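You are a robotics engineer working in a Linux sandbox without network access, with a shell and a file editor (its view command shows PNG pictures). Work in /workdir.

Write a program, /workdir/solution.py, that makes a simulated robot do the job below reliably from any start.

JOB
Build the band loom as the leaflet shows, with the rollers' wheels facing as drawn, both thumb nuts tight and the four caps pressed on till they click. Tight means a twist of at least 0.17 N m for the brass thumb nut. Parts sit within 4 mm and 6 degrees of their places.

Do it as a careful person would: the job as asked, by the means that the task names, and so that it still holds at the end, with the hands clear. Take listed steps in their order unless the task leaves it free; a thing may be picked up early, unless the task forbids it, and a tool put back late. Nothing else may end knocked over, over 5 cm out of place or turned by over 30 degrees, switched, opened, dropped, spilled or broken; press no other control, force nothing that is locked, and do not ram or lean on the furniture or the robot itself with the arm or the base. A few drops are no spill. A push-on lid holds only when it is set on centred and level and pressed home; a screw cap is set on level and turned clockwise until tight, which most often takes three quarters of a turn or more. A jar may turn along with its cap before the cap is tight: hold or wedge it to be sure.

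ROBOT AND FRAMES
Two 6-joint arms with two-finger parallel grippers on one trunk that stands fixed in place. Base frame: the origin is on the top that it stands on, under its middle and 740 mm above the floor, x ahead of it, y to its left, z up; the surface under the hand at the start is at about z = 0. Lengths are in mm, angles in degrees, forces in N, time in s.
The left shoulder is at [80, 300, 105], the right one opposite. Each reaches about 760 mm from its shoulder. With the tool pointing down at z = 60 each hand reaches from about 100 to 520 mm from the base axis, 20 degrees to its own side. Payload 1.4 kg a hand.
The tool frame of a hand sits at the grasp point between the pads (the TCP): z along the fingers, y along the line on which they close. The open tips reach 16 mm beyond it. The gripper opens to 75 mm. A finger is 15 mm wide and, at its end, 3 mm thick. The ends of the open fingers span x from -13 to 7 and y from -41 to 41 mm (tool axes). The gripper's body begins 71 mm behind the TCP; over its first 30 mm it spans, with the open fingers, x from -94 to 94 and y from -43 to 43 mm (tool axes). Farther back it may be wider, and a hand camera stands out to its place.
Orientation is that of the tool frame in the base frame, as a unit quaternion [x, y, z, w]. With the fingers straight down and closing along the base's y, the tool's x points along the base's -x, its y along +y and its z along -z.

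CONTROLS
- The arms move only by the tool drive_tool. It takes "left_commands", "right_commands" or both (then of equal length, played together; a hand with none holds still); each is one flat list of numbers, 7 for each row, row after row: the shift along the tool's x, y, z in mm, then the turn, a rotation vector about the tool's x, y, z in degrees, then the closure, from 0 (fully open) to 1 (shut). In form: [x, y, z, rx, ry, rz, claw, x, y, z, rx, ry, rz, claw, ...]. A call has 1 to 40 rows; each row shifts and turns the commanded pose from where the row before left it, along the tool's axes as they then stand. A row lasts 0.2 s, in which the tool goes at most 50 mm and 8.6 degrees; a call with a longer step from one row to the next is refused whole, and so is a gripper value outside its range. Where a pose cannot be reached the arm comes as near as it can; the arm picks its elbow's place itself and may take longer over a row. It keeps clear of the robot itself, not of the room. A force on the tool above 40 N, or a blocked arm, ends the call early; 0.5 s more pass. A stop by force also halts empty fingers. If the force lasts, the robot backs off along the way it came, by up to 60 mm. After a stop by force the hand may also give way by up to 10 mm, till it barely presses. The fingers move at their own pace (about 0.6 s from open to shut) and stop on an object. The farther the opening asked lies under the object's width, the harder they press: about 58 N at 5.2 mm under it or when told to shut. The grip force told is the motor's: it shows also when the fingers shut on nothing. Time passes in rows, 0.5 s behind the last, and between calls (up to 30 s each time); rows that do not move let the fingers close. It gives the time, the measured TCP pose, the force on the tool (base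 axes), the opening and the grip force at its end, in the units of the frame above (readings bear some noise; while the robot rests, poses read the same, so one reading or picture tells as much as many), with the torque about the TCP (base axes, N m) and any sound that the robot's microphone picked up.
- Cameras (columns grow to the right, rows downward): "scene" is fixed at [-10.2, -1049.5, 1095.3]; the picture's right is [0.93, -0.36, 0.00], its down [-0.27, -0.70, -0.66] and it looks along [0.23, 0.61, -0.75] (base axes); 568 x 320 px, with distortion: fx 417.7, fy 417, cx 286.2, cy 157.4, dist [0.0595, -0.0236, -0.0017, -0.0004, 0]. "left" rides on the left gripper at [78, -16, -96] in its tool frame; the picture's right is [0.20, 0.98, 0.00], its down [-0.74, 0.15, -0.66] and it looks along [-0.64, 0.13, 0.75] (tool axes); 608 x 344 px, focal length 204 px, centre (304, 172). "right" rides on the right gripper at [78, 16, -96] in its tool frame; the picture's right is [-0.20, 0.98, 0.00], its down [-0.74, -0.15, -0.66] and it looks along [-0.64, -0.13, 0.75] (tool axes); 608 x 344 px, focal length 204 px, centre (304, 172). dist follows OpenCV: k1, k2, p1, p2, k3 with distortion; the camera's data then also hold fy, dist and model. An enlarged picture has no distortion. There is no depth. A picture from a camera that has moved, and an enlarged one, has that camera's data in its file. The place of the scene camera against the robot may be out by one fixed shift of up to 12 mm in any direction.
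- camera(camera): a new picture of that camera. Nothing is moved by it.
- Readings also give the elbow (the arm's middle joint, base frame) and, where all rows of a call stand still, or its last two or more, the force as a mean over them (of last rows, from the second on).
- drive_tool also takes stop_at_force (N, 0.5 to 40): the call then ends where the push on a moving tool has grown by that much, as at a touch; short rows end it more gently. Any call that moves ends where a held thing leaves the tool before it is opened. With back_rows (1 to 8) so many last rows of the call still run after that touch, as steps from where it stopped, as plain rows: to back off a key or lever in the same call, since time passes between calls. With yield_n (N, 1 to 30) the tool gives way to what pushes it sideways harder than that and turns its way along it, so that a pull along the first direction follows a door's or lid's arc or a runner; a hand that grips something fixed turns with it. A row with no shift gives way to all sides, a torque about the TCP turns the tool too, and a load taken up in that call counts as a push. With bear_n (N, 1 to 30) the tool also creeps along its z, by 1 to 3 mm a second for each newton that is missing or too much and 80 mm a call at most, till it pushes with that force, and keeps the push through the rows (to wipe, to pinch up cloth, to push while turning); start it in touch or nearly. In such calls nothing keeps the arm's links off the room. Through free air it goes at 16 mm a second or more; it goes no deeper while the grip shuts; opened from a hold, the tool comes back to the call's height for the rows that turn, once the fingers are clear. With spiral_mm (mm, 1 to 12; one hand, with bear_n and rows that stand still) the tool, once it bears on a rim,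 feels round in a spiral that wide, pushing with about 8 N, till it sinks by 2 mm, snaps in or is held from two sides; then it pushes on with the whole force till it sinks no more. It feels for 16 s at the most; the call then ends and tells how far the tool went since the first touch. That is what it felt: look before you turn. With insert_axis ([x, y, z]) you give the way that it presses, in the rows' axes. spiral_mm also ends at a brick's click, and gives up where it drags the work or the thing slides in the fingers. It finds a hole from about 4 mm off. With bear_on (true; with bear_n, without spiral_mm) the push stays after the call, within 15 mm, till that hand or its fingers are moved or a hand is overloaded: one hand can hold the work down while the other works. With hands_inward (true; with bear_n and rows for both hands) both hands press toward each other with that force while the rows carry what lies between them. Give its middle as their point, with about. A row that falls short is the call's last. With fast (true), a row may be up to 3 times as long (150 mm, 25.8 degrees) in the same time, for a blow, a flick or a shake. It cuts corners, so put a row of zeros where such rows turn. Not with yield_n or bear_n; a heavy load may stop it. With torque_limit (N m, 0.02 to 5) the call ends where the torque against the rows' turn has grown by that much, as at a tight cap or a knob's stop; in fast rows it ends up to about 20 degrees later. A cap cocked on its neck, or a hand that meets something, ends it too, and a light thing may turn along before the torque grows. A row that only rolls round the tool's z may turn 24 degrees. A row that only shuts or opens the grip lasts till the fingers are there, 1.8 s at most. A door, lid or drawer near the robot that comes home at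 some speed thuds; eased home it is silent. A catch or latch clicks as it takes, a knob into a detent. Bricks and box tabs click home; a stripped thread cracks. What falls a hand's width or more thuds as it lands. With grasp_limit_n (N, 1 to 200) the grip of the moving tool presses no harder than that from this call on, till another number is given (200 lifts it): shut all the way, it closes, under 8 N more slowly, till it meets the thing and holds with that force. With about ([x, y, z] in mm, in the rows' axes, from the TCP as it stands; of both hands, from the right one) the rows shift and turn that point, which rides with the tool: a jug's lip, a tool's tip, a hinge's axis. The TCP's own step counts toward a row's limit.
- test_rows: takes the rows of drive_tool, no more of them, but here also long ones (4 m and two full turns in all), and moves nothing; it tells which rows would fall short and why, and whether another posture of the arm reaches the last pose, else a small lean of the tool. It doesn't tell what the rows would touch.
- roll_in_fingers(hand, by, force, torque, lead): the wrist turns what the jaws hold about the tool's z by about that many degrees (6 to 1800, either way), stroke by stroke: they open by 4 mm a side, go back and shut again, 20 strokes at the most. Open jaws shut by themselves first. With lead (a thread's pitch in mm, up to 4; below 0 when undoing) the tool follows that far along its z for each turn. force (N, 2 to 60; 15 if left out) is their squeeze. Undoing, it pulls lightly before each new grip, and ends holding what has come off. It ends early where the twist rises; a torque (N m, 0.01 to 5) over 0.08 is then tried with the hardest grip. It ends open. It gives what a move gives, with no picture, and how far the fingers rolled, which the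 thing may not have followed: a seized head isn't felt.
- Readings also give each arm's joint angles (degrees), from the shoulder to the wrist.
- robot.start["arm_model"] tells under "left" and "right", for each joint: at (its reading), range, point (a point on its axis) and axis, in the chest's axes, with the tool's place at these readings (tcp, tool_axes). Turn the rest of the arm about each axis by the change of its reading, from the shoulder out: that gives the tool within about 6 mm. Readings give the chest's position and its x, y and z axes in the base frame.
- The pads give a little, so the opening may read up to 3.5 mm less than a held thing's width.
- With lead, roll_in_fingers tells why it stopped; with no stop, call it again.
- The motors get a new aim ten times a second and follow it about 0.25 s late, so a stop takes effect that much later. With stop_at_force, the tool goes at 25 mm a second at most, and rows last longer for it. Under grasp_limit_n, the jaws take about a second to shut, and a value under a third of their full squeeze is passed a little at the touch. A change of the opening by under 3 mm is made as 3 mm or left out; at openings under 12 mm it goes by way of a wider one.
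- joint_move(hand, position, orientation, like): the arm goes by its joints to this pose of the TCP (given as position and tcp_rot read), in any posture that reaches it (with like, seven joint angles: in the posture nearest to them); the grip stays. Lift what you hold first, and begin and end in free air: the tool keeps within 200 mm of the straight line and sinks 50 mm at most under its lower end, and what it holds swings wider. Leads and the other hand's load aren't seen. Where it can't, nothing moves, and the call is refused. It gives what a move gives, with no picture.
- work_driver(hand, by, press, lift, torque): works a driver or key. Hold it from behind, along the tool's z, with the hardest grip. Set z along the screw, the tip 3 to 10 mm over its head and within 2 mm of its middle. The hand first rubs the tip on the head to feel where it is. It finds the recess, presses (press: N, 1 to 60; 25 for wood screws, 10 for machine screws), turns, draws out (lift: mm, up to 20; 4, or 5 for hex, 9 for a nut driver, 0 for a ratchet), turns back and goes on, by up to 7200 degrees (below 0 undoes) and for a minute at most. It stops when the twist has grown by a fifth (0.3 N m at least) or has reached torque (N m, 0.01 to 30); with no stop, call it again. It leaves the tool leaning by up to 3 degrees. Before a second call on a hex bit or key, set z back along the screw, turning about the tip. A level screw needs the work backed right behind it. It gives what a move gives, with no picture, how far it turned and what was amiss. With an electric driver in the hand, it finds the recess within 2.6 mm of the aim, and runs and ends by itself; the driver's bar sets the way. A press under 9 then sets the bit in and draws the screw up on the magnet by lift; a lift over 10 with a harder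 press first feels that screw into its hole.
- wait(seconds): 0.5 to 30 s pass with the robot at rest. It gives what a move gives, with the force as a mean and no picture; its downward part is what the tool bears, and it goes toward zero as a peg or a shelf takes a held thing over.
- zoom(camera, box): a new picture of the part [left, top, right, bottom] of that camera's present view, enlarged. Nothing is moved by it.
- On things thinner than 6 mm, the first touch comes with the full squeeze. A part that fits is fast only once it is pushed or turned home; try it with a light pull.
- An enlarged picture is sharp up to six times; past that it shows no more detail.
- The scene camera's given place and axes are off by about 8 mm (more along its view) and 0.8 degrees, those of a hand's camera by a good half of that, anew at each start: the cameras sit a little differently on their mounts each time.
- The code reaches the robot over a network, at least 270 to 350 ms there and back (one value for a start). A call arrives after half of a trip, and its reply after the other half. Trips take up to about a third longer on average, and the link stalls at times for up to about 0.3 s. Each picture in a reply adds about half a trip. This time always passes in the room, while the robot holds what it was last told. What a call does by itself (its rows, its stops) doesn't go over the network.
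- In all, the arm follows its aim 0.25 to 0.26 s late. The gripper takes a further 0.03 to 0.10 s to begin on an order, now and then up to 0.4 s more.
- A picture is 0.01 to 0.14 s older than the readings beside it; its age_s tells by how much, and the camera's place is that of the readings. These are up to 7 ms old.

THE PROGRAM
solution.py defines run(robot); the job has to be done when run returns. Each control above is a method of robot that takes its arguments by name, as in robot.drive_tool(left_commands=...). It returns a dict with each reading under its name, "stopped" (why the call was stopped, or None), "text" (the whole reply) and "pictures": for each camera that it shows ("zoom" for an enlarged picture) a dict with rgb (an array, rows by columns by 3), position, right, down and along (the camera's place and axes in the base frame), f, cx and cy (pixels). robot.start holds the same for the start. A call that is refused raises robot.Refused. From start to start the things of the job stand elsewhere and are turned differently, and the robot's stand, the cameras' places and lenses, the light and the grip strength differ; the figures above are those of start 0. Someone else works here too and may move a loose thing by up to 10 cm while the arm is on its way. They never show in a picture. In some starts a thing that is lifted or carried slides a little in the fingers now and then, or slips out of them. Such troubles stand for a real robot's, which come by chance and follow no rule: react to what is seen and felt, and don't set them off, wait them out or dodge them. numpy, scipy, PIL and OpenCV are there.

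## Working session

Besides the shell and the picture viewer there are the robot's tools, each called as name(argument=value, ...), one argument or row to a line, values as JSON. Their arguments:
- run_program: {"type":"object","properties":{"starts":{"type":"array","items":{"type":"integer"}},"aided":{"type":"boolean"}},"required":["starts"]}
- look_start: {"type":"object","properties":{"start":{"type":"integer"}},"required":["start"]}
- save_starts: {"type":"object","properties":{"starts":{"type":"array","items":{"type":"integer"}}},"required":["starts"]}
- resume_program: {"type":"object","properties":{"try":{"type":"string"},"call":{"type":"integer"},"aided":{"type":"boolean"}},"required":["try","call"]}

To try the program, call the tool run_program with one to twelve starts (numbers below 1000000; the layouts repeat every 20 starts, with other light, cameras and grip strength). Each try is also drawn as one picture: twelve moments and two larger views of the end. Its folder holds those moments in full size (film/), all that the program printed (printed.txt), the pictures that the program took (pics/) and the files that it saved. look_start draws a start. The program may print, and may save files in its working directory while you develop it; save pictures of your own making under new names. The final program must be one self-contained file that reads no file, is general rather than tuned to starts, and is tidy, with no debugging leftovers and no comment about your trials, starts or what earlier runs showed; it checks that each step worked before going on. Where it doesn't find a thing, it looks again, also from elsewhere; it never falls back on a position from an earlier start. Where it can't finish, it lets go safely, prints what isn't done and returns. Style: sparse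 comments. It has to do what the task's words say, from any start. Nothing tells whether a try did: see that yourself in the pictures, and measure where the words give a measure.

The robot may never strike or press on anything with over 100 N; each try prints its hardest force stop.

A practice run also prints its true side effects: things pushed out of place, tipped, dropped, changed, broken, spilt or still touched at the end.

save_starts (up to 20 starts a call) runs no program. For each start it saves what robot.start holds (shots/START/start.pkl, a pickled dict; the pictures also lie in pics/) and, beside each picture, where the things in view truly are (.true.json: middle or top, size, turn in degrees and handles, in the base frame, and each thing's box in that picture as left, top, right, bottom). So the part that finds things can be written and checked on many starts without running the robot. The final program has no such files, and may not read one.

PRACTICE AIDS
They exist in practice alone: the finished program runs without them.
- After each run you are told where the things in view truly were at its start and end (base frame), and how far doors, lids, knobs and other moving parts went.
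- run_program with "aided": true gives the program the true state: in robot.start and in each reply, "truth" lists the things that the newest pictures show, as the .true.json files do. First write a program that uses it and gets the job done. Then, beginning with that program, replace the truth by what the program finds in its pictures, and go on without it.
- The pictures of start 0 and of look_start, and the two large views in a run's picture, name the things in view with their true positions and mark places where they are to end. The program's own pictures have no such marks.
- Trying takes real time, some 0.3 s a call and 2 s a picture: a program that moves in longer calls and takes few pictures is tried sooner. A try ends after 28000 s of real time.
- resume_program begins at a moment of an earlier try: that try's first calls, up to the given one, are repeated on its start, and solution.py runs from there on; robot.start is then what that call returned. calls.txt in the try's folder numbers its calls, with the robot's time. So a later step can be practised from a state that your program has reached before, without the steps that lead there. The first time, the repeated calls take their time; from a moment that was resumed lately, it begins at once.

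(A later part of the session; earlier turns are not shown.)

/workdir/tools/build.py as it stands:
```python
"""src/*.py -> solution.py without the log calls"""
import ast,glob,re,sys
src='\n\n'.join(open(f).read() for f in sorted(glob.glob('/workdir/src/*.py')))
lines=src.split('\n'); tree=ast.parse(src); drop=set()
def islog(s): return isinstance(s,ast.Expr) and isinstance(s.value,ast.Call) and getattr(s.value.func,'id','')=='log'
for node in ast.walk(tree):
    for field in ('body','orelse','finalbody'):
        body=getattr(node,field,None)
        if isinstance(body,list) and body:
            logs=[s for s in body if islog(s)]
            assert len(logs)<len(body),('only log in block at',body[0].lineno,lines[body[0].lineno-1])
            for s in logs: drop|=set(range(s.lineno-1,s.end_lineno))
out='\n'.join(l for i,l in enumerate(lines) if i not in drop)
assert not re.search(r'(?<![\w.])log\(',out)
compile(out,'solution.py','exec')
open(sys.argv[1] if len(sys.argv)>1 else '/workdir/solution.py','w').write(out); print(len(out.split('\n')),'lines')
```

View /workdir/view/s.png

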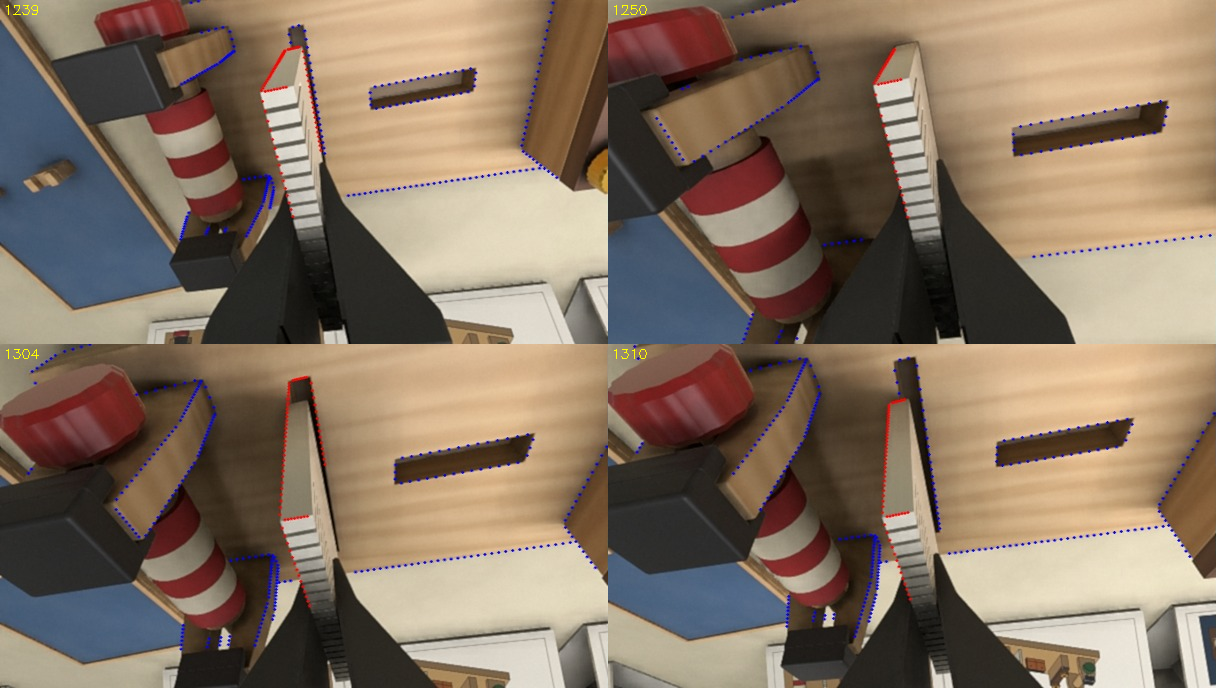

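```bash
cd /workdir; ls; wc -l src/*.py solution.py; grep -n "def make_room" -A75 src/i_job.py
```

```text
dev
pics
runs
shots
solution.py
src
start0
tools
view
   221 src/a_geom.py
   300 src/b_vision.py
   137 src/c_parts.py
   368 src/d_arm.py
   144 src/e_find.py
   339 src/f_shop.py
   201 src/g_plan.py
   272 src/h_hand.py
   291 src/i_job.py
  2260 solution.py
  4533 total
116:    def make_room(self):
117-        """Moves those caps to a free spot that the posts and rollers would wall in."""
118-        for part in [p for p in self.parts if p.kind is CAP and not p.lost]:
119-            step = max((s for s in self.steps if s.kind is CAP), key=lambda s: gap(self.base @ s.goal, part.pose)[0])
120-            later = self.planner(part, step, [(s.kind.shape, self.base @ s.goal) for s in self.steps
121-                                              if s.kind in (POST, GREEN, RED, CAP) and s is not step])
122-            merit = max([grip.merit for grip in later.grips(part.pose) if not grip.askew], default=-np.inf)
123-            grips = Planner(self, part, step).grips(part.pose) if merit < -6 else []
124-            log("room", part.pose[:3, 3], merit, grips and grips[0].merit)
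125-            if grips and grips[0].merit > merit + 3:
126-                grip, T, _ = later.choose(grips, False)
127-                if grip:
128-                    self.pick(part, grip)
129-                    self.set_down(grip.hand, T)
130-
131-    def put_in(self, step):
132-        hand, goal, planner = self.fetch(step)
133-        step.tried.append((hand, self.base @ goal @ hand.hold.pose))
134-        part, stroke = step.part, self.insert(hand, goal, step)
135-        if step.kind is NUT:
136-            tilt = 8 * round(np.degrees(np.arcsin(hand.hold.pose[2, 0])) / 8)
137-            return self.start_nut(step, stroke, planner.sweep(hand, tilt, planner.rise)[0])
138-        part.goal = goal
139-        self.let_go(hand, hand.hold)
140-        if not self.sits(hand, step, 0.8):
141-            part.lost = True
142-            raise Trouble(f"the {part.kind.name} does not seem to sit right")
143-
144-    def sits(self, hand, step, least):
145-        """Whether the step's part is seen to sit as it should; if not, it counts as loose again."""
146-        part, goal = step.part, step.part.goal
147-        measured, seen = self.sight_fitted(hand, part, least)
148-        if step.kind is CAP:
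149-            right = any(hand.clicked for hand in self.hands)
150-        elif step.kind is NUT:
151-            right = norm((measured - goal)[:2, 3]) < 3
152-        else:
153-            right = norm((measured - goal)[:2, 3]) < 3 and (measured - goal)[2, 3] < 3 and gap(measured, goal)[1] < 4.5
154-        if not right:
155-            part.pose, part.goal = seen, None
156-        return right
157-
158-    def work(self, step):
159-        if step.kind is POST and not any(s.done for s in self.steps if s.kind is POST):
160-            self.make_room()
161-        if not step.part or step.part.goal is None:
162-            self.put_in(step)
163-        if step.kind is NUT:
164-            self.screw(step)
165-        step.done = True
166-
167-    def nearest_hands(self, part):
168-        """Gives one hand after the other, the nearer first, with the other one out of the way."""
169-        for hand in sorted(self.hands, key=lambda hand: -hand.side * (part.pose[1, 3] + 40)):
170-            self.park(self.hands[hand is self.left])
171-            yield hand
172-
173-    def found_in_place(self, step):
174-        """Whether the step's lost part has ended up at its place, be it right or askew."""
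175-        part, place, hand = step.part, self.base @ step.goal, next(self.nearest_hands(step.part))
176-        if norm((place - part.pose)[:2, 3]) > 40:
177-            return False
178-        self.go_see(hand, part.kind.top(place))
179-        part.goal, part.lost = step.goal, False
180-        with contextlib.suppress(Trouble):
181-            self.sits(hand, step, 0.72)
182-        return not part.lost
183-
184-    def find(self, part):
185-        """Looks for a lost part, first round the place where it was last known."""
186-        centre = part.pose[:3, 3] * (1, 1, 0)
187-        for radius in (120, 240, 900):
188-            cells = np.r_[TABLE, centre + grid((-100, 100), (-100, 100), 25, 10)]
189-            cells = cells[norm((cells - centre)[:, :2]) < radius]
190-            for hand in self.nearest_hands(part):
191-                views, cells = self.survey(hand, cells, 4)
```

```bash
cd /workdir; cat src/i_job.py
```

```text
class Step:
    """A step of the leaflet. The part begins to go in at entry above its place, is in below inside, and is aimed depth under it."""

    def __init__(self, kind, place, entry, inside=6, depth=8):
        self.kind, self.goal, self.entry, self.inside, self.depth = kind, pose(place), entry, inside, depth
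        self.part, self.done, self.tried = None, False, []


def leaflet():
    return [Step(BAR, (-66, 0, 70.7), 21, 2.5),
            *[Step(NUT, (*at, 81.5), 9.8, 8.2, 1) for at in STUDS],
            *[Step(POST, (*at, 53.3), 16.7) for at in POST_SLOTS],
            Step(GREEN, (-135, 0, 65.3), 49, 4), Step(RED, (135, 0, 65.3), 49, 4),
            *[Step(CAP, (*at, 100.1), 8.7, 5.6, 2) for at in POST_SLOTS],
            Step(COMB, (*COMB_SLOT, 45.6), 17.4), Step(PACK, (*CARD_SLOT, 35.6), 17.4)]


class Builder(Handler):
    """Works through the leaflet and puts right what goes wrong on the way."""
    TIGHT = 0.5  # N m as read; about 0.1 of that is the wrist's own friction

    def __init__(self, robot):
        super().__init__(robot)
        self.steps, self.step, self.latest = leaflet(), None, None

    def turn(self, hand, T, axis, first, last, **options):
        """Swings the tool clockwise about an upright axis; it is at T where the angle is zero."""
        angles = np.linspace(first, last, 1 + int(np.ceil(abs(last - first) / 7)))[1:]
        hand.follow([hand.angles(flat(*axis, -a) @ pose(-axis) @ T) for a in angles], turn=7.8, **options)

    def screw_stroke(self, hand, T, axis, span, seating):
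        """One stroke on the held nut: (how far it turned, whether it is tight). The push keeps the base from turning along."""
        turned = 0
        if not seating:
            try:
                self.turn(hand, T, axis, 0, span, push=3, torque_limit=0.35)
                return span, False
            except Stopped:
                log("stop")
                return np.clip(wrap(yaw_of(T @ inv(hand.tool)) - span / 2) + span / 2, 0, span), False
        while turned < span:
            turned += 10
            self.turn(hand, T, axis, turned - 10, turned, push=13)
            log("  twist", turned, hand.torque, (hand.cmd - hand.q)[5])
            if hand.torque[2] > self.TIGHT and (hand.cmd - hand.q)[5] * hand.side < -2.2:
                return turned, True
        return turned, False

    def start_nut(self, step, stroke, span):
        """Gives the nut that the hand has put on its stud its first turn, and leaves it there."""
        hand, part = stroke.hand, step.part
        part.goal = shifted(step.goal, stroke.height() * Z)
        self.screw_stroke(hand, shifted(stroke.T, stroke.height() * Z), (stroke.T @ hand.in_tool)[:3, 3], span, False)
        self.let_go(hand, hand.hold)

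    def screw(self, step):
        """Turns the nut down its stud till it is tight."""
        part, heights, turned = step.part, [], np.inf
        grip, span, yaw = Planner(self, part, step).turning_grip(self.hands)
        log("turning", grip.hand.name, 180 - tilt_of(grip.pose), span, yaw)
        if span < 30:
            raise Trouble("the nut is out of reach")
        hand, T = grip.hand, flat(*self.place_of(part)[:3, 3], yaw) @ grip.pose
        self.park(self.hands[hand is self.left])
        self.travel(hand, hand.angles(backed(T, grip.stand_off)), 44)
        self.sight_fitted(hand, part)
        hand.line(shifted(flat(*self.place_of(part)[:3, 3], yaw) @ grip.pose, 5 * Z))
        for _ in range(4500 // span):
            hand.sync()
            measured, seen = self.sight_fitted(hand, part)
            heights.append(measured[2, 3] - step.goal[2, 3])
            if norm((measured - step.goal)[:2, 3]) > 3 or len(heights) * span > 900 and heights[-1] > 5.6:
                part.pose, part.goal = seen, None
                raise Trouble("the nut has not taken the thread")
            part.goal, axis = shifted(step.goal, heights[-1] * Z), seen[:3, 3]
            T = flat(*axis, yaw) @ grip.pose
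            hand.settle(T, 1.2, 1.0, 3)
            hand.set_opening(0)
            if not hand.holds(25):
                raise Trouble("the fingers missed the nut")
            turned, tight = self.screw_stroke(hand, T, axis, span, heights[-1] < (1.8 if turned < span else span / 360 + 0.2))
            if tight:
                return self.let_go(hand, grip)
            hand.relax()
            hand.set_opening(44)
            self.turn(hand, shifted(T, 5 * Z), axis, turned, 0)
        raise Trouble("the nut does not get tight")

    def planner(self, part, step, coming=()):
        """The robot's test of a reach near its body counts the other arm where it stands, so the arms are parked first."""
        for hand in self.hands if part.pose[0, 3] < 230 else ():
            self.park(hand)
        return Planner(self, part, step, coming)

    def fetch(self, step):
        """Takes a part for this step in a grip that can build it in, if need be by way of the table."""
        for _ in range(4):
            loose = [p for p in self.parts if p.kind is step.kind and p.goal is None and not p.lost]
            loose.sort(key=lambda p: (p is not step.part, apply(inv(self.base), p.pose[:3, 3])[0]))
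            for part in loose:
                planner = self.planner(part, step)
                grip, T, final = planner.choose(planner.grips(part.pose))
                if grip:
                    break
            else:
                for part in loose:
                    part.lost = True
                raise Trouble(f"no {step.kind.name} is within reach")
            step.part, goal = part, inv(self.base) @ T
            self.pick(part, grip)
            if final:
                return grip.hand, goal, planner
            self.set_down(grip.hand, T)
        raise Trouble(f"no good grip on the {step.kind.name}")

    def make_room(self):
        """Moves those caps to a free spot that the posts and rollers would wall in."""
        for part in [p for p in self.parts if p.kind is CAP and not p.lost]:
            step = max((s for s in self.steps if s.kind is CAP), key=lambda s: gap(self.base @ s.goal, part.pose)[0])
            later = self.planner(part, step, [(s.kind.shape, self.base @ s.goal) for s in self.steps
                                              if s.kind in (POST, GREEN, RED, CAP) and s is not step])
            merit = max([grip.merit for grip in later.grips(part.pose) if not grip.askew], default=-np.inf)
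            grips = Planner(self, part, step).grips(part.pose) if merit < -6 else []
            log("room", part.pose[:3, 3], merit, grips and grips[0].merit)
            if grips and grips[0].merit > merit + 3:
                grip, T, _ = later.choose(grips, False)
                if grip:
                    self.pick(part, grip)
                    self.set_down(grip.hand, T)

    def put_in(self, step):
        hand, goal, planner = self.fetch(step)
        step.tried.append((hand, self.base @ goal @ hand.hold.pose))
        part, stroke = step.part, self.insert(hand, goal, step)
        if step.kind is NUT:
            tilt = 8 * round(np.degrees(np.arcsin(hand.hold.pose[2, 0])) / 8)
            return self.start_nut(step, stroke, planner.sweep(hand, tilt, planner.rise)[0])
        part.goal = goal
        self.let_go(hand, hand.hold)
        if not self.sits(hand, step, 0.8):
            part.lost = True
            raise Trouble(f"the {part.kind.name} does not seem to sit right")

    def sits(self, hand, step, least):
        """Whether the step's part is seen to sit as it should; if not, it counts as loose again."""
        part, goal = step.part, step.part.goal
        measured, seen = self.sight_fitted(hand, part, least)
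        if step.kind is CAP:
            right = any(hand.clicked for hand in self.hands)
        elif step.kind is NUT:
            right = norm((measured - goal)[:2, 3]) < 3
        else:
            right = norm((measured - goal)[:2, 3]) < 3 and (measured - goal)[2, 3] < 3 and gap(measured, goal)[1] < 4.5
        if not right:
            part.pose, part.goal = seen, None
        return right

    def work(self, step):
        if step.kind is POST and not any(s.done for s in self.steps if s.kind is POST):
            self.make_room()
        if not step.part or step.part.goal is None:
            self.put_in(step)
        if step.kind is NUT:
            self.screw(step)
        step.done = True

    def nearest_hands(self, part):
        """Gives one hand after the other, the nearer first, with the other one out of the way."""
        for hand in sorted(self.hands, key=lambda hand: -hand.side * (part.pose[1, 3] + 40)):
            self.park(self.hands[hand is self.left])
            yield hand

    def found_in_place(self, step):
        """Whether the step's lost part has ended up at its place, be it right or askew."""
        part, place, hand = step.part, self.base @ step.goal, next(self.nearest_hands(step.part))
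        if norm((place - part.pose)[:2, 3]) > 40:
            return False
        self.go_see(hand, part.kind.top(place))
        part.goal, part.lost = step.goal, False
        with contextlib.suppress(Trouble):
            self.sits(hand, step, 0.72)
        return not part.lost

    def find(self, part):
        """Looks for a lost part, first round the place where it was last known."""
        centre = part.pose[:3, 3] * (1, 1, 0)
        for radius in (120, 240, 900):
            cells = np.r_[TABLE, centre + grid((-100, 100), (-100, 100), 25, 10)]
            cells = cells[norm((cells - centre)[:, :2]) < radius]
            for hand in self.nearest_hands(part):
                views, cells = self.survey(hand, cells, 4)
                found = self.detect(part.kind, views, part.kind.rests) or self.comb_through(part.kind, views, centre, min(radius, 300))
                if found:
                    part.pose = self.inspect(hand, part.kind, found[0]) if len(part.kind.rests) > 1 else found[0]
                    part.lost = False
                    return self.fence()
        raise Trouble(f"the {part.kind.name} is lost")

    def free_hand(self, hand):
        """Draws a hand clear. It keeps hold only of a part that is still loose."""
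        part = hand.load
        if part and part.kind is CAP and hand.clicked:
            part.goal = self.step.goal
        if part and part.goal is None and not hand.holds(hand.hold.width):
            part.pose, part.lost, hand.load = hand.tool @ hand.in_tool, True, None
        hand.relax()
        if hand.load and part.goal is None:
            hand.line(shifted(hand.tool, np.clip(135 - self.load_points(hand)[:, 2].min(), 10, 60) * Z))
        elif hand.tool[2, 3] < 150 and abs(hand.q - PARKED).max() > 3:
            hand.load = None
            hand.set_opening(min(75, hand.opening + 16) if hand.claw == 1 else hand.opening)
            hand.line(backed(hand.tool, 30))

    def put_away(self, hand):
        """Sets the held part down on a free spot; by feel if it can't be seen how it sits in the fingers."""
        part = hand.load
        planner = Planner(self, part, self.step)
        with contextlib.suppress(Trouble):
            self.sight_load(hand.look(self.load_points(hand)))
            grip = Grip(hand, part.kind, inv(hand.in_tool), hand.hold.width)
            for T in itertools.chain(*planner.stations()):
                place = planner.direct([grip], T, False)[2]
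                if place is not None:
                    return self.set_down(hand, place)
        self.free_hand(hand)
        if hand.load:
            spot = min(planner.free_spots(), key=lambda spot: norm(spot - hand.chain.foot))
            T = flat(*spot[:2], 18, yaw_of(hand.tool) - 180) @ pose(R=DOWN)
            self.travel(hand, hand.angles(shifted(T, 110 * Z)))
            with contextlib.suppress(Stopped):
                hand.line(T, stop_at_force=14)
            part.pose, part.lost = hand.tool @ hand.in_tool, True
            self.let_go(hand, hand.hold)

    def recover(self, trouble):
        """Frees both hands and finds what has gone astray."""
        for hand in self.hands:
            self.free_hand(hand)
        if isinstance(trouble, BaseMoved):
            hand = self.left if self.left.load else self.right
            self.park(self.hands[hand is self.left])
            self.find_base(hand)
        for hand in self.hands:
            if hand.load:
                self.put_away(hand)
        for part in [p for p in self.parts if p.lost and (p.kind is self.step.kind or p is self.latest)]:
            if not (part is self.step.part and self.found_in_place(self.step)):
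                self.find(part)

    def finish(self):
        """Lets go of everything and takes the hands away."""
        for hand in self.hands:
            with contextlib.suppress(Trouble, ValueError):
                self.free_hand(hand)
                if hand.load:
                    self.put_away(hand)
            for q in (PARKED, PARKED, STOWED):
                with contextlib.suppress(Trouble):
                    self.park(hand, q)

    def build(self):
        for step in [step for step in self.steps if not step.done]:
            self.step, trouble = step, None
            for _ in range(14):
                try:
                    if trouble:
                        print(f"Trying the {step.kind.name} again: {trouble}")
                        self.recover(trouble)
                    self.work(step)
                    log("DONE", step.kind.name)
                    log("checkpoint", self, self.steps)
                    break
                except (Trouble, ValueError) as error:
                    log("TROUBLE", error)
                    log("checkpoint", self, self.steps)
                    trouble = error
            else:
                raise trouble


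def run(robot):
    builder = Builder(robot)
    try:
        builder.start_up()
        log("checkpoint", builder, builder.steps)
        builder.build()
    except Exception as trouble:
        print("Stopped:", trouble)
    builder.finish()
    missing = [step.kind.name for step in builder.steps if not step.done]
    print("Not done: " + ", ".join(missing) if missing else "The loom is built.")
```

```bash
cd /workdir; cat src/g_plan.py; cat dev/t32.py
```

```text
# Where the pads may take each kind of part: their middle, the line they close on, the width there and a cost.
HOLDS = {
    BAR: [((0, y, z), axis, width, abs(y) / 8) for y in (0, -16, 16, -32, 32) for z, axis, width in ((3, X, 22), (0, Z, 12))],
    NUT: [(rot(Z, a) @ (0, y, 2.6), rot(Z, a) @ X, 25, abs(y)) for a in range(0, 180, 15) for y in (0, 3.5, -3.5)],
    POST: [((0, 0, 0), Y, 12, 0), ((0, 0, -8), X, 50, 3)],
    CAP: [((0, 0, 4), Y, 22, 0), ((0, 0, 4), X, 32, 1), ((0, 0, 13), X, 32, 6)],
    COMB: [((0, y, z), X, 8, abs(y) / 10 + (z - 5) / 15) for y in (0, -18, 18) for z in (5, 20)],
    PACK: [((0, 0, 8), Y, 12, 0), ((0, 0, 18), Y, 12, 1), ((0, 0, 8), X, 58, 6)],
    **{kind: [((0, y, 0), X, width, abs(y + 6) / 12) for y in (-6, -22, 10, 22)] for kind, width in ((GREEN, 26), (RED, 32))},
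}
# For parts that lie hemmed in: how far askew the fingers may close, and how far they may stay behind the pads' middle.
MAKESHIFTS = {BAR: ((0, 11), (25, 4), (-25, 4), (45, 4), (-45, 4)), CAP: ((0, 11), (22, 4), (-22, 4)), NUT: ((0, 12),)}
FINGERTIP = block((-6, 7), (0,), (15.5,))


class Grip:
    """A hand's pose in the frame of the part that it holds. Closing askew, it first turns the part on the table."""

    def __init__(self, hand, kind, T, width, askew=None):
        self.hand, self.pose, self.width, self.merit = hand, T, width, 0.0
        self.askew, self.approach = askew is not None, T if askew is None else askew
        self.opening = min(75, width + 16 + 0.8 * gap(T, self.approach)[1])
        self.stand_off = 38 - apply(inv(T), kind.shape.corners())[:, 2].min()


def nut_grip(hand, tilt):
    return Grip(hand, NUT, backed(pose(2.6 * Z, rot(Y, tilt) @ DOWN), 12.4), 25)


def tool_poses(kind, T, floor, skew, behind):
    """The ways in which a tool may stand on a part at T with its tips over the floor: (cost, pose, width, pose askew)."""
    for centre, axis, width, cost in HOLDS[kind]:
        axis = T[:3, :3] @ axis
        if abs(axis[2]) > 0.25 or skew and (width != 22 or abs(centre[1]) > 20):
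            continue
        down = axis * axis[2] - Z
        for y, tilt in itertools.product((axis, -axis), range(-56, 57, 8)):
            z = rot(y, tilt) @ down / norm(down)
            tool = pose(apply(T, centre), np.c_[np.cross(y, z), y, z])
            back = max(behind, (apply(tool, FINGERTIP)[:, 2].min() - floor - 2) / z[2])
            askew = inv(T) @ backed(pose(tool[:3, 3], rot(Z, skew) @ tool[:3, :3]), back) if skew else None
            if back < 12.5:
                extra = abs(tilt) / 16 + (tilt / 32) ** 2 + abs(skew) / 3 + (behind - 4) / 4
                yield cost + extra, inv(T) @ backed(tool, back), width, askew


class Planner:
    """Chooses the hand, the grip and, if one grip can't do it, a place to set the part down on the way."""

    def __init__(self, shop, part, step, coming=()):
        self.shop, self.part, self.kind, self.tried = shop, part, part.kind, step.tried
        self.goal, self.rise = shop.base @ step.goal, step.entry + 18
        self.obstacles, self.sweeps = {hand: shop.obstacles(hand, part, True, coming) for hand in shop.hands}, {}

    def sweep(self, hand, tilt, rise):
        """How far a hand, tilted so, can turn the nut at the goal in one stroke, and the yaw at which it begins."""
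        if (hand, tilt, rise) not in self.sweeps:
            grip, places = nut_grip(hand, tilt), [flat(*self.goal[:3, 3], -10 * k) for k in range(36)]
            free = [self.ease(grip, T, 8) > -3 for T in places] * 2 + [False]
            runs = sorted(((free.index(False, k) - k, k) for k in range(36) if free[k]), reverse=True)
            count, k = next((run for run in runs if self.ease(grip, places[run[1]], rise) > -3), (0, 0))
            self.sweeps[hand, tilt, rise] = min(200, 10 * count - 20), -10 * k
        return self.sweeps[hand, tilt, rise]

    def turning_grip(self, hands):
        """The grip that turns the nut best: (grip, span, yaw)."""
        hand, tilt = max(itertools.product(hands, (0, 8, 16, 24, -8, -16, -24)), key=lambda v: self.sweep(*v, 8)[0] - 3 * abs(v[1]))
        return nut_grip(hand, tilt), *self.sweep(hand, tilt, 8)

    def ease(self, grip, T, rise=24, least=-np.inf, graze=0):
        """Zero if the grip has all the room it wants at a part at T and up to rise above; less if it is tight, or -inf."""
        hand, tool, obstacles = grip.hand, T @ grip.pose, self.obstacles[grip.hand]
        at = hand.arm.angles(tool)
        margin = hand.chain.margin(at)
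        if margin >= 2:
            margin = min(margin, hand.chain.margin(hand.arm.angles(shifted(tool, rise * Z))))
        ease = -max(0, 9 - margin) * 0.6
        if margin < 2 or ease <= least:
            return -np.inf
        before = hand.arm.angles(hand.leaning(backed(tool, grip.stand_off)))
        if hand.chain.margin(before) < 1:
            return -np.inf
        points = gripper_points(round(grip.opening))
        tips = points[:, 2] > 5
        room = obstacles.clearance(hand, at, points[~tips])
        shut = gripper_points(round(grip.width))
        if room < 2.5:
            return -np.inf
        rub = max(0, 0.5 - obstacles.clearance(hand, at, np.r_[points[tips], shut[shut[:, 2] > -15]]))
        if rub > graze:
            return -np.inf
        room = min(room, obstacles.clearance(hand, before, gripper_points(75)))
        ease -= max(0, 8 - room) * 0.8 + 3 * hand.folded(at) + 12 * hand.cramped(before) + 3 * (rub + graze)
        if room < 2.5 or ease <= least:
            return -np.inf
        if hand.near_body(at):
            lifted = hand.arm.angles(hand.leaning(shifted(tool, 42 * Z)))
            if lifted is None or not hand.reaches([before, at, lifted]):
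                return -np.inf
        return ease

    def blindness(self, hand, tool, points):
        """The cost of other things hiding these points from the hand's camera."""
        return 12 * max(0, self.obstacles[hand].cover(tool @ hand.mount, points) - 0.25)

    def swings_free(self, grip, T):
        """Whether a part at T meets nothing as the fingers turn it."""
        things, turned = Obstacles(self.shop.things(self.part)), T @ grip.approach @ inv(grip.pose)
        corners = self.kind.shape.corners()
        return all(things.distance(apply(blend(T, turned, t), corners) + 2 * Z, table=False) > 1 for t in (0.5, 1))

    def grips(self, T, graze=0):
        """The grips for a part at T, the best first; makeshift ones if there is no good one, grazing ones if there is none."""
        found, bottom = [], apply(T, self.kind.shape.corners())[:, 2].min()
        floor = max(bottom, self.shop.floor(T[:3, 3]))
        T = shifted(T, min(floor - bottom, 5) * Z)
        for skew, behind in ((0, 4), *MAKESHIFTS.get(self.kind, ())):
            poses = tool_poses(self.kind, T, min(floor, bottom + 5), skew, behind)
            for (cost, G, width, askew), hand in itertools.product(poses, self.shop.hands):
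                grip = Grip(hand, self.kind, G, width, askew)
                cost += 3 * sum(other.hand is hand and max(gap(other.approach, grip.approach)) < 6 for other in self.part.tried)
                grip.merit = self.ease(grip, T @ grip.approach @ inv(G), graze=graze) - cost
                if grip.merit > -np.inf and (not skew or self.swings_free(grip, T)):
                    grip.merit -= self.blindness(hand, backed(T @ grip.approach, grip.stand_off - 8), self.kind.top(T))
                    found.append(grip)
            if not skew and any(grip.merit > -10 for grip in found):
                break
        return sorted(found, key=lambda grip: -grip.merit) if found or graze else self.grips(T, 2)

    def awkwardness(self, grip, tool):
        """The cost of building in with a stretched arm, with fingers that may land on the post, or in a way that has failed."""
        q = grip.hand.arm.angles(tool)
        cost = 0.5 * max(0, 40 - (0 if q is None else q[2])) + 8 * (self.kind is CAP and grip.width > 25)
        return cost + 3 * sum(hand is grip.hand and gap(T, tool)[1] < 12 for hand, T in self.tried)

    def placing(self, grip, T, final, least=-np.inf):
        """The easiest way to set a gripped part at T or a pose that looks the same: (ease, pose)."""
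        best = (least, None)
        if final and self.kind is NUT:
            tilt = 8 * round(np.degrees(np.arcsin(grip.pose[2, 0])) / 8)
            span, yaw = self.sweep(grip.hand, tilt, self.rise) if abs(tilt) <= 32 and grip.pose[2, 2] < 0 else (0, 0)
            yaw -= yaw_of(grip.pose @ inv(nut_grip(grip.hand, tilt).pose))
            return (span / 40 - 5, flat(*T[:3, 3], yaw)) if span > 50 else best
        for twin in self.kind.twins:
            tool = T @ twin @ grip.pose
            if tool[2, 2] < -0.5 and abs(tool[2, 1]) < (0.15 if self.kind in (GREEN, RED) else 0.4):
                cost = gap(tool, self.part.pose @ grip.pose)[1] / 120 + (1 + tool[2, 2]) * 2
                cost += final and self.awkwardness(grip, tool)
                ease = self.ease(grip, T @ twin, self.rise if final else 24, best[0] + cost) - cost
                if final and ease > best[0]:
                    lift = (self.rise - 14) * Z
                    ease -= self.blindness(grip.hand, shifted(tool, lift), self.kind.foot(shifted(T, lift)))
                best = max(best, (ease, T @ twin), key=lambda v: v[0])
        return best

    def direct(self, grips, T, final):
        """The best of these grips for carrying the part to T: (merit, grip, pose)."""
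        best = (-np.inf, None, None)
        for grip in grips:
            if grip.merit > best[0]:
                ease, place = self.placing(grip, T, final, best[0] - grip.merit)
                if place is not None and grip.merit + ease > best[0]:
                    best = (grip.merit + ease, grip, place)
        return best

    def free_spots(self):
        """Clear places on the table, first those that both hands reach best."""
        spots = grid((150, 450), (-260, 200), 20)
        ring = np.c_[circle(1, 16), np.zeros(16)] * np.ptp(self.kind.shape.corners(), axis=0).max() / 2
        rated = []
        for spot in spots:
            room = self.obstacles[self.shop.left].distance(spot + np.r_[ring, ring / 2] + 8 * Z, 45, False)
            near, far = sorted(norm(spot - hand.arm.foot[:3, 3] - hand.chain.foot) for hand in self.shop.hands)
            rated += [(2 * room - far, spot)] * bool(room > 15 and near > 215)
        return [spot for _, spot in peaks(rated, 60, 3)]

    def stations(self):
        """For each free spot, the poses in which the part may be set down there."""
        rests = self.kind.rests[:1] if tilt_of(self.part.pose) < 120 or self.kind is not CAP else self.kind.rests[1::2]
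        for spot in self.free_spots():
            yield [flat(*spot, yaw) @ rest for rest in rests for yaw in range(0, 360, 30)
                   if yaw == 0 or self.kind is not NUT and (yaw < 180 or self.kind in (GREEN, RED) or rest[2, 2] < 0.5)]

    def choose(self, grips, final=True):
        """The first move toward the goal with one of these grips: (grip, where the part goes, whether that is the goal)."""
        merit, grip, place = self.direct(grips if final else [], self.goal, True)
        best = (merit + (12 if self.kind is COMB else 5), grip, place, True)
        for poses in self.stations() if best[0] < 0 else ():
            for T in poses:
                merit, grip, place = self.direct(grips, T, False)
                if merit > best[0]:
                    onward = self.grips(T)
                    if T[2, 2] > 0.5:
                        merit += self.direct(onward, self.goal, True)[0]
                    else:
                        merit += max([grip.merit for grip in onward], default=-np.inf)
                    best = max(best, (merit, grip, place, False), key=lambda v: v[0])
            if best[0] > -6:
                break
        log("plan", self.kind.name, self.part.pose[:3, 3].round(), best[1] and (best[1].hand.name, "final" if best[3] else best[2][:2, 3].round(), round(float(best[0]), 1), round(180 - tilt_of(best[1].pose)), best[1].width))
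        return best[1:]
"""kinematic dry run of the whole job on recorded layouts: t32.py scenes... (N = cached scene, run/cN = checkpoint); SEED env perturbs the arms"""
exec(open('/workdir/dev/replay.py').read())
class FakeRobot:
    def __init__(s,st): s.start=pickle.load(open(f'/workdir/shots/{st}/start.pkl','rb'))
def scene(a):
    if '/' in a: return state(a)
    w=Builder(FakeRobot(int(a))); c=pickle.load(open(f'/workdir/view/scene{a}.pkl','rb')); K={k.name:k for k in STOCK}
    w.calibration=Calibration([h.arm for h in w.hands],BASES[int(a)]); w.rack,w.board=c['rack'],c['board']; w.parts=[Part(K[n],T) for n,T in c['parts']]; w.fence()
    for h in w.hands: h.q=np.array([-45,-18,98,72,90,0.])
    return w
BASES=pickle.load(open('/workdir/view/bases.pkl','rb'))
def travel(self,hand,q,opening=None):
    points=gripper_points(round(max(hand.opening,opening or 0)))
    if hand.load: c=apply(hand.in_tool,hand.load.kind.shape.corners()); points=np.r_[points,c,c-hand.slide()*hand.tool[2,:3]]
    try: p=self.obstacles(hand).route(hand,hand.q,q,points); self.s+='~'*(len(p)==5)
    except Trouble: self.s+='[NOWAY]'
    hand.q=q
Builder.travel=travel
Hand.reaches=lambda self,path: max(q[2] for q in path)<149
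def dry(w,tag):
    t0=time.time(); o=[]
    w.steps=leaflet()
    def pick(part,grip): w.latest=part; o.append('early%s%s'%(tuple(part.pose[:2,3].round().astype(int).tolist()),grip.hand.name[0]))
    def set_down(hand,T): w.latest.pose=T
    w.pick,w.set_down=pick,set_down
    for step in w.steps:
        if step is w.steps[3]: w.make_room()
        w.s=step.kind.name[:3]+':'; done=False
        for _ in range(4):
            for part in sorted([p for p in w.parts if p.kind is step.kind and p.goal is None],key=lambda p:(p is not step.part,apply(inv(w.base),p.pose[:3,3])[0])):
                pl=Planner(w,part,step); grip,T,final=pl.choose(pl.grips(part.pose))
                if grip: break
            else:
                w.s+='NONE'+str([tuple(p.pose[:2,3].round().astype(int).tolist()) for p in w.parts if p.kind is step.kind and p.goal is None]); break
            hand=grip.hand; step.part=part; w.s+='%s%d%s'%(hand.name[0].upper(),round(180-tilt_of(grip.pose)),'w' if grip.width!=HOLDS[step.kind][0][2] else '')
            try:
                w.park(w.hands[hand is w.left]); w.travel(hand,hand.angles(backed(part.pose@grip.approach,grip.stand_off)),75); w.s+="s"*grip.askew+("%s"%hand.q.round().astype(int).tolist() if hand.q[2]>128 and os.environ.get("Q") else "")
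                hand.q=hand.angles(part.pose@grip.approach); hand.load,hand.in_tool,hand.opening=part,inv(grip.pose),grip.width; hand.q=hand.angles(shifted(hand.tool,(40+hand.slide())*Z))
                w.travel(hand,hand.angles(shifted(T@grip.pose,((step.entry if final else 5)+max(25,12+hand.slide()))*Z)))
                hand.q=hand.angles(backed(T@grip.pose,grip.stand_off))
            except Trouble as e: w.s+='[%s]'%e
            hand.load,hand.opening,part.pose=None,grip.opening,T
            if final: break
            w.s+='>'
        if step.kind is NUT: g,span,_=pl.turning_grip(w.hands); w.s+='(%s%d)'%(g.hand.name[0],span)
        part.goal=step.goal; o.append(w.s)
    print(tag,'%.0fs'%(time.time()-t0),' '.join(o),flush=True)
if __name__=='__main__':
  for a in sys.argv[1:]:
    w=scene(a)
    if os.environ.get('SEED'):
        r=np.random.default_rng([int(os.environ['SEED']),sum(map(ord,a))])
        for h in w.hands: h.arm.set(r.normal(size=30)*0.8)
    dry(w,a)
```

```bash
cd /workdir; sed -i 's/grips\[0\].merit > merit + 3:/grips[0].merit > merit + 0.5:/' src/i_job.py; grep -n "merit + 0.5" src/i_job.py; nproc; (for s in 15 11 0 4 029_start3/c81; do timeout 500 python3 dev/t32.py $s 2>&1 | grep -v "^plan\|^ *[0-9.]* plan" | tail -6 & done; wait)
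```

```text
125:            if grips and grips[0].merit > merit + 0.5:
2
0 21s bar:R8 nut:R16(r200) nut:R32(r200) pos:L24 pos:L8 pos:R8 pos:R16 gre:R9 red:R9 cap:R24 cap:L16 cap:R0 cap:R24 com:R40 car:L0>R8
029_start3/c81 32s bar:R7 nut:R16(r200) nut:R0(r200) pos:L16 pos:L8 pos:R8 pos:R16 gre:R15 red:R8 cap:R16 cap:R16 cap:R8 cap:R8~ com:R32 car:L0>R8
11 25s bar:R9 nut:R8(r170) nut:R0(r200) pos:L0 pos:L8 pos:R24 pos:L40 gre:R26 red:R9 cap:R16w>L16 cap:R16 cap:R16 cap:R8 com:L48 car:L16
4 26s bar:R8 nut:R16(r200) nut:R0(r200) pos:L16 pos:L8 pos:R16 pos:R24 gre:R15 red:R9 cap:L24 cap:L24 cap:R0~ cap:R0 com:R48 car:L0>R8
15 31s bar:R8 nut:R0(r200) nut:R0(r200) pos:L0 pos:L0 pos:R8 pos:R8 gre:R7 red:R8 cap:R8 cap:R8 cap:R8 cap:R8>L48 com:R24 car:L16
```

```bash
cd /workdir; cat dev/replay.py | head -40; ls runs | grep -E "start(15|35|55|75|95|115|135|235|1035|1055|1075)$"; for r in runs/*_start{15,35,55,75,95,115,135,235,1055,1075,1035}; do [ -f $r/printed.txt ] && { echo == $r; grep -E "room|TROUBLE|Trying" $r/printed.txt | cut -c1-160; }; done 2>/dev/null | tail -70
```

```text
exec(open('/workdir/dev/rt.py').read())
sys.path.insert(0,'/workdir/tools'); from sheet import sheet
def log(*a,show=None): pass
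built.log=log
def overlay(pic,shape,T,hidden=None,scale=1,im=None,col=(0,0,255)):
    if im is None: im=cv2.resize(np.ascontiguousarray(pic.rgb[:,:,::-1]).astype(np.uint8),None,fx=scale,fy=scale,interpolation=cv2.INTER_CUBIC)
    e=shape.seen_from(inv(T)[:3,3]); P=apply(T,e[:,0]); ok=P[:,2]>10
    if hidden: ok&=~hidden(P)
    for u,v in (pic.project(P[ok])+0.5)*scale-0.5:
        if abs(u)<1e4 and abs(v)<1e4: cv2.circle(im,(int(round(u*16)),int(round(v*16))),14,col,-1,cv2.LINE_AA,4)
    return im
def state(path): return patch(pickle.load(open('/workdir/runs/'+path+'.pkl','rb'))[1])
_L={}
def calls(run):
    if run not in _L: _L[run]={n:(name,kw,r) for n,name,kw,r in devlog.load('/workdir/runs/'+run)}
    return _L[run]
def view_at(run,w,n):
    """view whose wide picture is call n"""
    L=calls(run); h=w.hands[L[n][1]['camera']=='right']; k=n
    while h.name+'_opening' not in L[k][2]: k-=1
    h.read(L[k][2]); h.way=np.zeros(6)
    data=[L[n-1][2]['pictures']['zoom']] if L[n-1][0]=='zoom' else []
    data.append(list(L[n][2]['pictures'].values())[0])
    return View(h,[Picture(d) for d in data])
012_start15
033_start15
035_start35
036_start55
037_start75
038_start95
043_start135
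047_start235
048_start1035
049_start1035
049_start1055
049_start1075
== runs/012_start15
== runs/033_start15
== runs/035_start35
== runs/036_start55
== runs/037_start75
Trying the red roller again: stopped in row 4 (right hand): the held thing left the tool; the commanded pose is now the measured one
== runs/038_start95
179 Trying the nut again: the nut is not where it was
1316 Trying the cap again: out of reach
== runs/043_start135
82 Trying the bar again: the bar is not where it was
== runs/047_start235
== runs/049_start1055
1150 Trying the cap again: out of reach
== runs/049_start1075
1250 Trying the comb again: the comb has not met the bottom
== runs/048_start1035
Trying the cap again: stopped in row 16 (right hand): the arm was blocked (arm near the robot's body); the commanded pose is now the measured one
Trying the cap again: no cap is within reach
Trying the cap again: no cap is within reach
Trying the cap again: no cap is within reach
Trying the cap again: no cap is within reach
Trying the cap again: no cap is within reach
== runs/049_start1035
```

```bash
cd /workdir; cat tools/l.sh; cat dev/devlog.py | head -40; for r in 049_start1035 049_start1055 049_start1075 047_start235 043_start135; do echo == $r; tools/l.sh $r 0 9999 2>/dev/null | grep -E "room|plan cap" | cut -c1-170; done
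```

```text
#!/bin/bash
# l.sh RUN FROM TO [exclude-regex]
awk -v a=$2 -v b=$3 '$1>=a && $1<=b' /workdir/runs/$1/log.txt | grep -v -E "^[0-9]+ (${4:-xxx})" | tr -s ' '
import pickle, os, numpy as np, cv2, time
class Logged:
    """Wraps the robot; appends every call and reply to log.pkl (pictures as PNG)."""
    def __init__(self, robot, first=0):
        self._r=robot; self.start=robot.start; self.Refused=robot.Refused; self.n=first
        self._f=open('log.pkl','wb'); self._put('start',{},robot.start)
    def _put(self,name,kw,r):
        r=dict(r)
        if r.get('pictures'):
            r['pictures']={c:{**p,'rgb':cv2.imencode('.png',np.asarray(p['rgb']))[1]} for c,p in r['pictures'].items()}
        pickle.dump((self.n,name,kw,r),self._f); self._f.flush()
    def note(self,tag,data):
        pickle.dump((self.n,'note',tag,data),self._f); self._f.flush()
    def __getattr__(self,name):
        fn=getattr(self._r,name)
        def call(**kw):
            self.n+=1
            try: r=fn(**kw)
            except self.Refused as e:
                self._put(name,kw,{'refused':str(e)}); raise
            self._put(name,kw,r); return r
        return call
def load(run):
    out=[]
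    with open(os.path.join(run,'log.pkl'),'rb') as f:
        while True:
            try: n,name,kw,r=pickle.load(f)
            except EOFError: break
            if name!='note' and r.get('pictures'):
                for p in r['pictures'].values(): p['rgb']=cv2.imdecode(p['rgb'],1)
            out.append((n,name,kw,r))
    return out
== 049_start1035
444 room [337.03 -95.33 9.19] -0.56 []
447 room [ 85.21 -69.37 9.81] -0.56 []
573 room [ 130.16 -188.8 9.73] -17.95 -14.43
573 plan cap [ 130. -189. 10.] ('right', array([ 390., -100.]), -16.1, 24, 32)
605 room [391.92 -34.02 8.94] 0.0 []
994 plan cap [392. -34. 9.] ('right', 'final', 3.8, 8, 22)
1055 plan cap [ 85. -69. 10.] ('right', 'final', 3.8, 8, 22)
1093 plan cap [337. -95. 9.] ('right', 'final', 3.0, 16, 22)
1133 plan cap [ 393. -100. 11.] ('right', 'final', -2.7, 8, 22)
== 049_start1055
561 room [ 127.82 -190.24 9.53] -16.56 -13.77
563 room [ 78.9 -68.74 9.3 ] -0.56 []
563 room [335.36 -94.69 10.1 ] -0.56 []
563 room [387.02 -34.5 8.21] 0.0 []
933 plan cap [387. -35. 8.] ('right', 'final', 4.0, 8, 22)
976 plan cap [ 79. -69. 9.] ('right', 'final', 3.8, 9, 22)
1013 plan cap [335. -95. 10.] ('right', 'final', 4.3, 8, 22)
1138 plan cap [ 128. -190. 10.] ('right', array([ 350., -120.]), -22.6, 8, 32)
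1245 plan cap [ 125. -189. 9.] ('right', array([ 350., -120.]), -24.9, 1, 32)
1289 plan cap [ 349. -121. 9.] ('right', 'final', -1.8, 0, 22)
== 049_start1075
608 room [ 125.48 -190.82 9.85] -16.56 -13.49
608 plan cap [ 125. -191. 10.] ('right', array([ 390., -100.]), -15.1, 23, 32)
648 room [335.59 -97.39 8.65] -1.0 []
653 room [ 81.02 -72.45 7.96] -0.56 []
653 room [381.77 -42.91 10.02] 0.0 []
1040 plan cap [382. -43. 10.] ('right', 'final', 4.0, 8, 22)
1087 plan cap [ 81. -72. 8.] ('right', 'final', 3.8, 8, 22)
1130 plan cap [336. -97. 9.] ('right', 'final', 3.6, 8, 22)
1176 plan cap [ 390. -100. 10.] ('right', 'final', -3.5, 8, 22)
== 047_start235
455 room [336.28 -94.65 9.25] -0.56 []
593 room [ 129.43 -188.18 9.46] -17.25 -13.46
593 plan cap [ 129. -188. 9.] ('right', array([ 390., -100.]), -15.2, 24, 32)
630 room [ 84.87 -70.71 9.11] -0.56 []
630 room [388.27 -34.66 10.7 ] 0.0 []
983 plan cap [388. -35. 11.] ('right', 'final', 4.1, 8, 22)
1021 plan cap [ 85. -71. 9.] ('right', 'final', 3.8, 8, 22)
1064 plan cap [336. -95. 9.] ('right', 'final', 3.5, 16, 22)
1101 plan cap [391. -98. 10.] ('right', 'final', -2.7, 8, 22)
== 043_start135
623 room [ 129.22 -187.99 9.53] -17.25 -13.55
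623 plan cap [ 129. -188. 10.] ('right', array([ 390., -100.]), -15.2, 24, 32)
658 room [338.61 -95.58 9.76] -1.28 []
661 room [ 85.48 -70.58 9.2 ] -0.56 []
661 room [389.69 -34.17 10.11] 0.0 []
1024 plan cap [390. -34. 10.] ('right', 'final', 4.0, 8, 22)
1067 plan cap [ 85. -71. 9.] ('right', 'final', 3.8, 8, 22)
1104 plan cap [339. -96. 10.] ('right', 'final', 3.5, 16, 22)
1146 plan cap [390. -99. 10.] ('right', 'final', -2.8, 8, 22)
```

```bash
cd /workdir; ls runs/049_start1055/c*.pkl | sort -V | head -3;  ls runs/049_start1035/c*.pkl | sort -V | head -2; a=$(ls runs/049_start1055/c*.pkl | sort -V | head -1 | sed 's#runs/##; s#.pkl##'); b=$(ls runs/049_start1035/c*.pkl | sort -V | head -1 | sed 's#runs/##; s#.pkl##'); (timeout 500 python3 dev/t32.py $a & timeout 500 python3 dev/t32.py $b; wait) 2>&1 | tail; cat dev/rt.py | head -30
```

```text
runs/049_start1055/c78.pkl
runs/049_start1055/c115.pkl
runs/049_start1055/c271.pkl
runs/049_start1035/c79.pkl
runs/049_start1035/c116.pkl
049_start1035/c79 13s bar:R8 nut:R0(r200) nut:R0(r200) pos:L0 pos:L0 pos:R8 pos:R8 gre:R10 red:R9 cap:R8 cap:R8 cap:R8 cap:R8 com:R8 car:L16
049_start1055/c78 13s bar:R0 nut:R0(r200) nut:R0(r200) pos:L0 pos:L0 pos:R8 pos:R8 gre:R10 red:R8 cap:R8 cap:R9 cap:R8 cap:R8 com:R8 car:L16
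# runtime helpers for dev solutions
import sys,os,glob,pickle,time,types,copyreg; sys.path.insert(0,'/workdir/dev')
import devlog, numpy as np, cv2
np.set_printoptions(precision=2,suppress=True,linewidth=170)
def srcdir():
    import json,re
    m=re.search(r'_start(\d+)',os.getcwd()); alt=json.load(open('/workdir/dev/alt.json')) if os.path.exists('/workdir/dev/alt.json') else {}
    return os.environ.get('SRC') or alt.get(m[1] if m else '','/workdir/src')
def source(names=None):
    return '\n\n'.join(open(f).read() for f in sorted(glob.glob(srcdir()+'/*.py')) if names is None or os.path.basename(f)[0] in names)
_log=[None,0,None]
def log(*a,show=None):
    if _log[0] is None: _log[0]=open('log.txt','w')
    n=_log[2].n if _log[2] else 0
    if a[0]=='checkpoint' and len(a)>2: return checkpoint(a[1],'c%d'%n,steps=a[2])
    if a[0]=='TROUBLE': print(n,end=' ')
    print(n,*[round(float(v),2) if isinstance(v,(float,np.floating)) else v for v in a],file=_log[0],flush=True)
    if show:
        view,fit=show; os.makedirs('fits',exist_ok=True); name='fits/%04d.jpg'%n
        if _log[1] is None or _log[1]==0 or _log[1][0] is not view: _log[1]=(view,[np.ascontiguousarray(p.rgb[:,:,::-1]).astype('u1') for p in view.pictures],0)
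        for p,im in zip(view.pictures,_log[1][1]):
            e=fit.shape.seen_from(inv(fit.pose)[:3,3]); P=apply(fit.pose,e[:,0]); ok=P[:,2]>10
            if fit.hidden and len(P): ok&=~fit.hidden(P)
            for u,v in p.project(P[ok]):
                if abs(u)<1e4 and abs(v)<1e4: cv2.circle(im,(int(round(u*16)),int(round(v*16))),13,(255,0,0) if len(fit.shape.solids)>=len(BASE.solids) and np.ptp(fit.shape.corners()[:,0])>300 else (0,0,255),-1,cv2.LINE_AA,4)
        cv2.imwrite(name,np.hstack([cv2.resize(i,(608,344)) for i in _log[1][1]]),[1,92])
built=types.ModuleType('built'); sys.modules['built']=built; built.log=log
exec(compile(source(),'built','exec'),built.__dict__)
globals().update({k:v for k,v in built.__dict__.items() if not k.startswith('__')})
def _kind(name): return {k.name:k for k in STOCK}[name]
```

```bash
cd /workdir; python3 tools/build.py; diff solution.py dev/solution_048.py; ls runs | sed 's/.*_start//' | sort -n | uniq | tr '\n' ' '
```

```text
2261 lines
2099c2099
<             if grips and grips[0].merit > merit + 0.5:
---
>             if grips and grips[0].merit > merit + 3:
0 1 2 3 4 5 6 7 8 9 10 11 12 13 14 15 16 17 18 19 20 21 22 23 24 25 26 27 28 29 30 31 32 33 34 35 36 37 38 39 40 41 42 43 44 45 46 47 48 49 50 51 52 53 54 55 56 58 59 63 64 67 70 75 76 95 96 102 103 104 105 106 108 109 111 112 113 116 117 120 121 124 126 127 130 131 134 135 136 138 139 203 206 210 235 237 238 240 245 253 254 259 1001 1002 1004 1007 1008 1009 1011 1012 1024 1035 1050 1055 1058 1075 
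```

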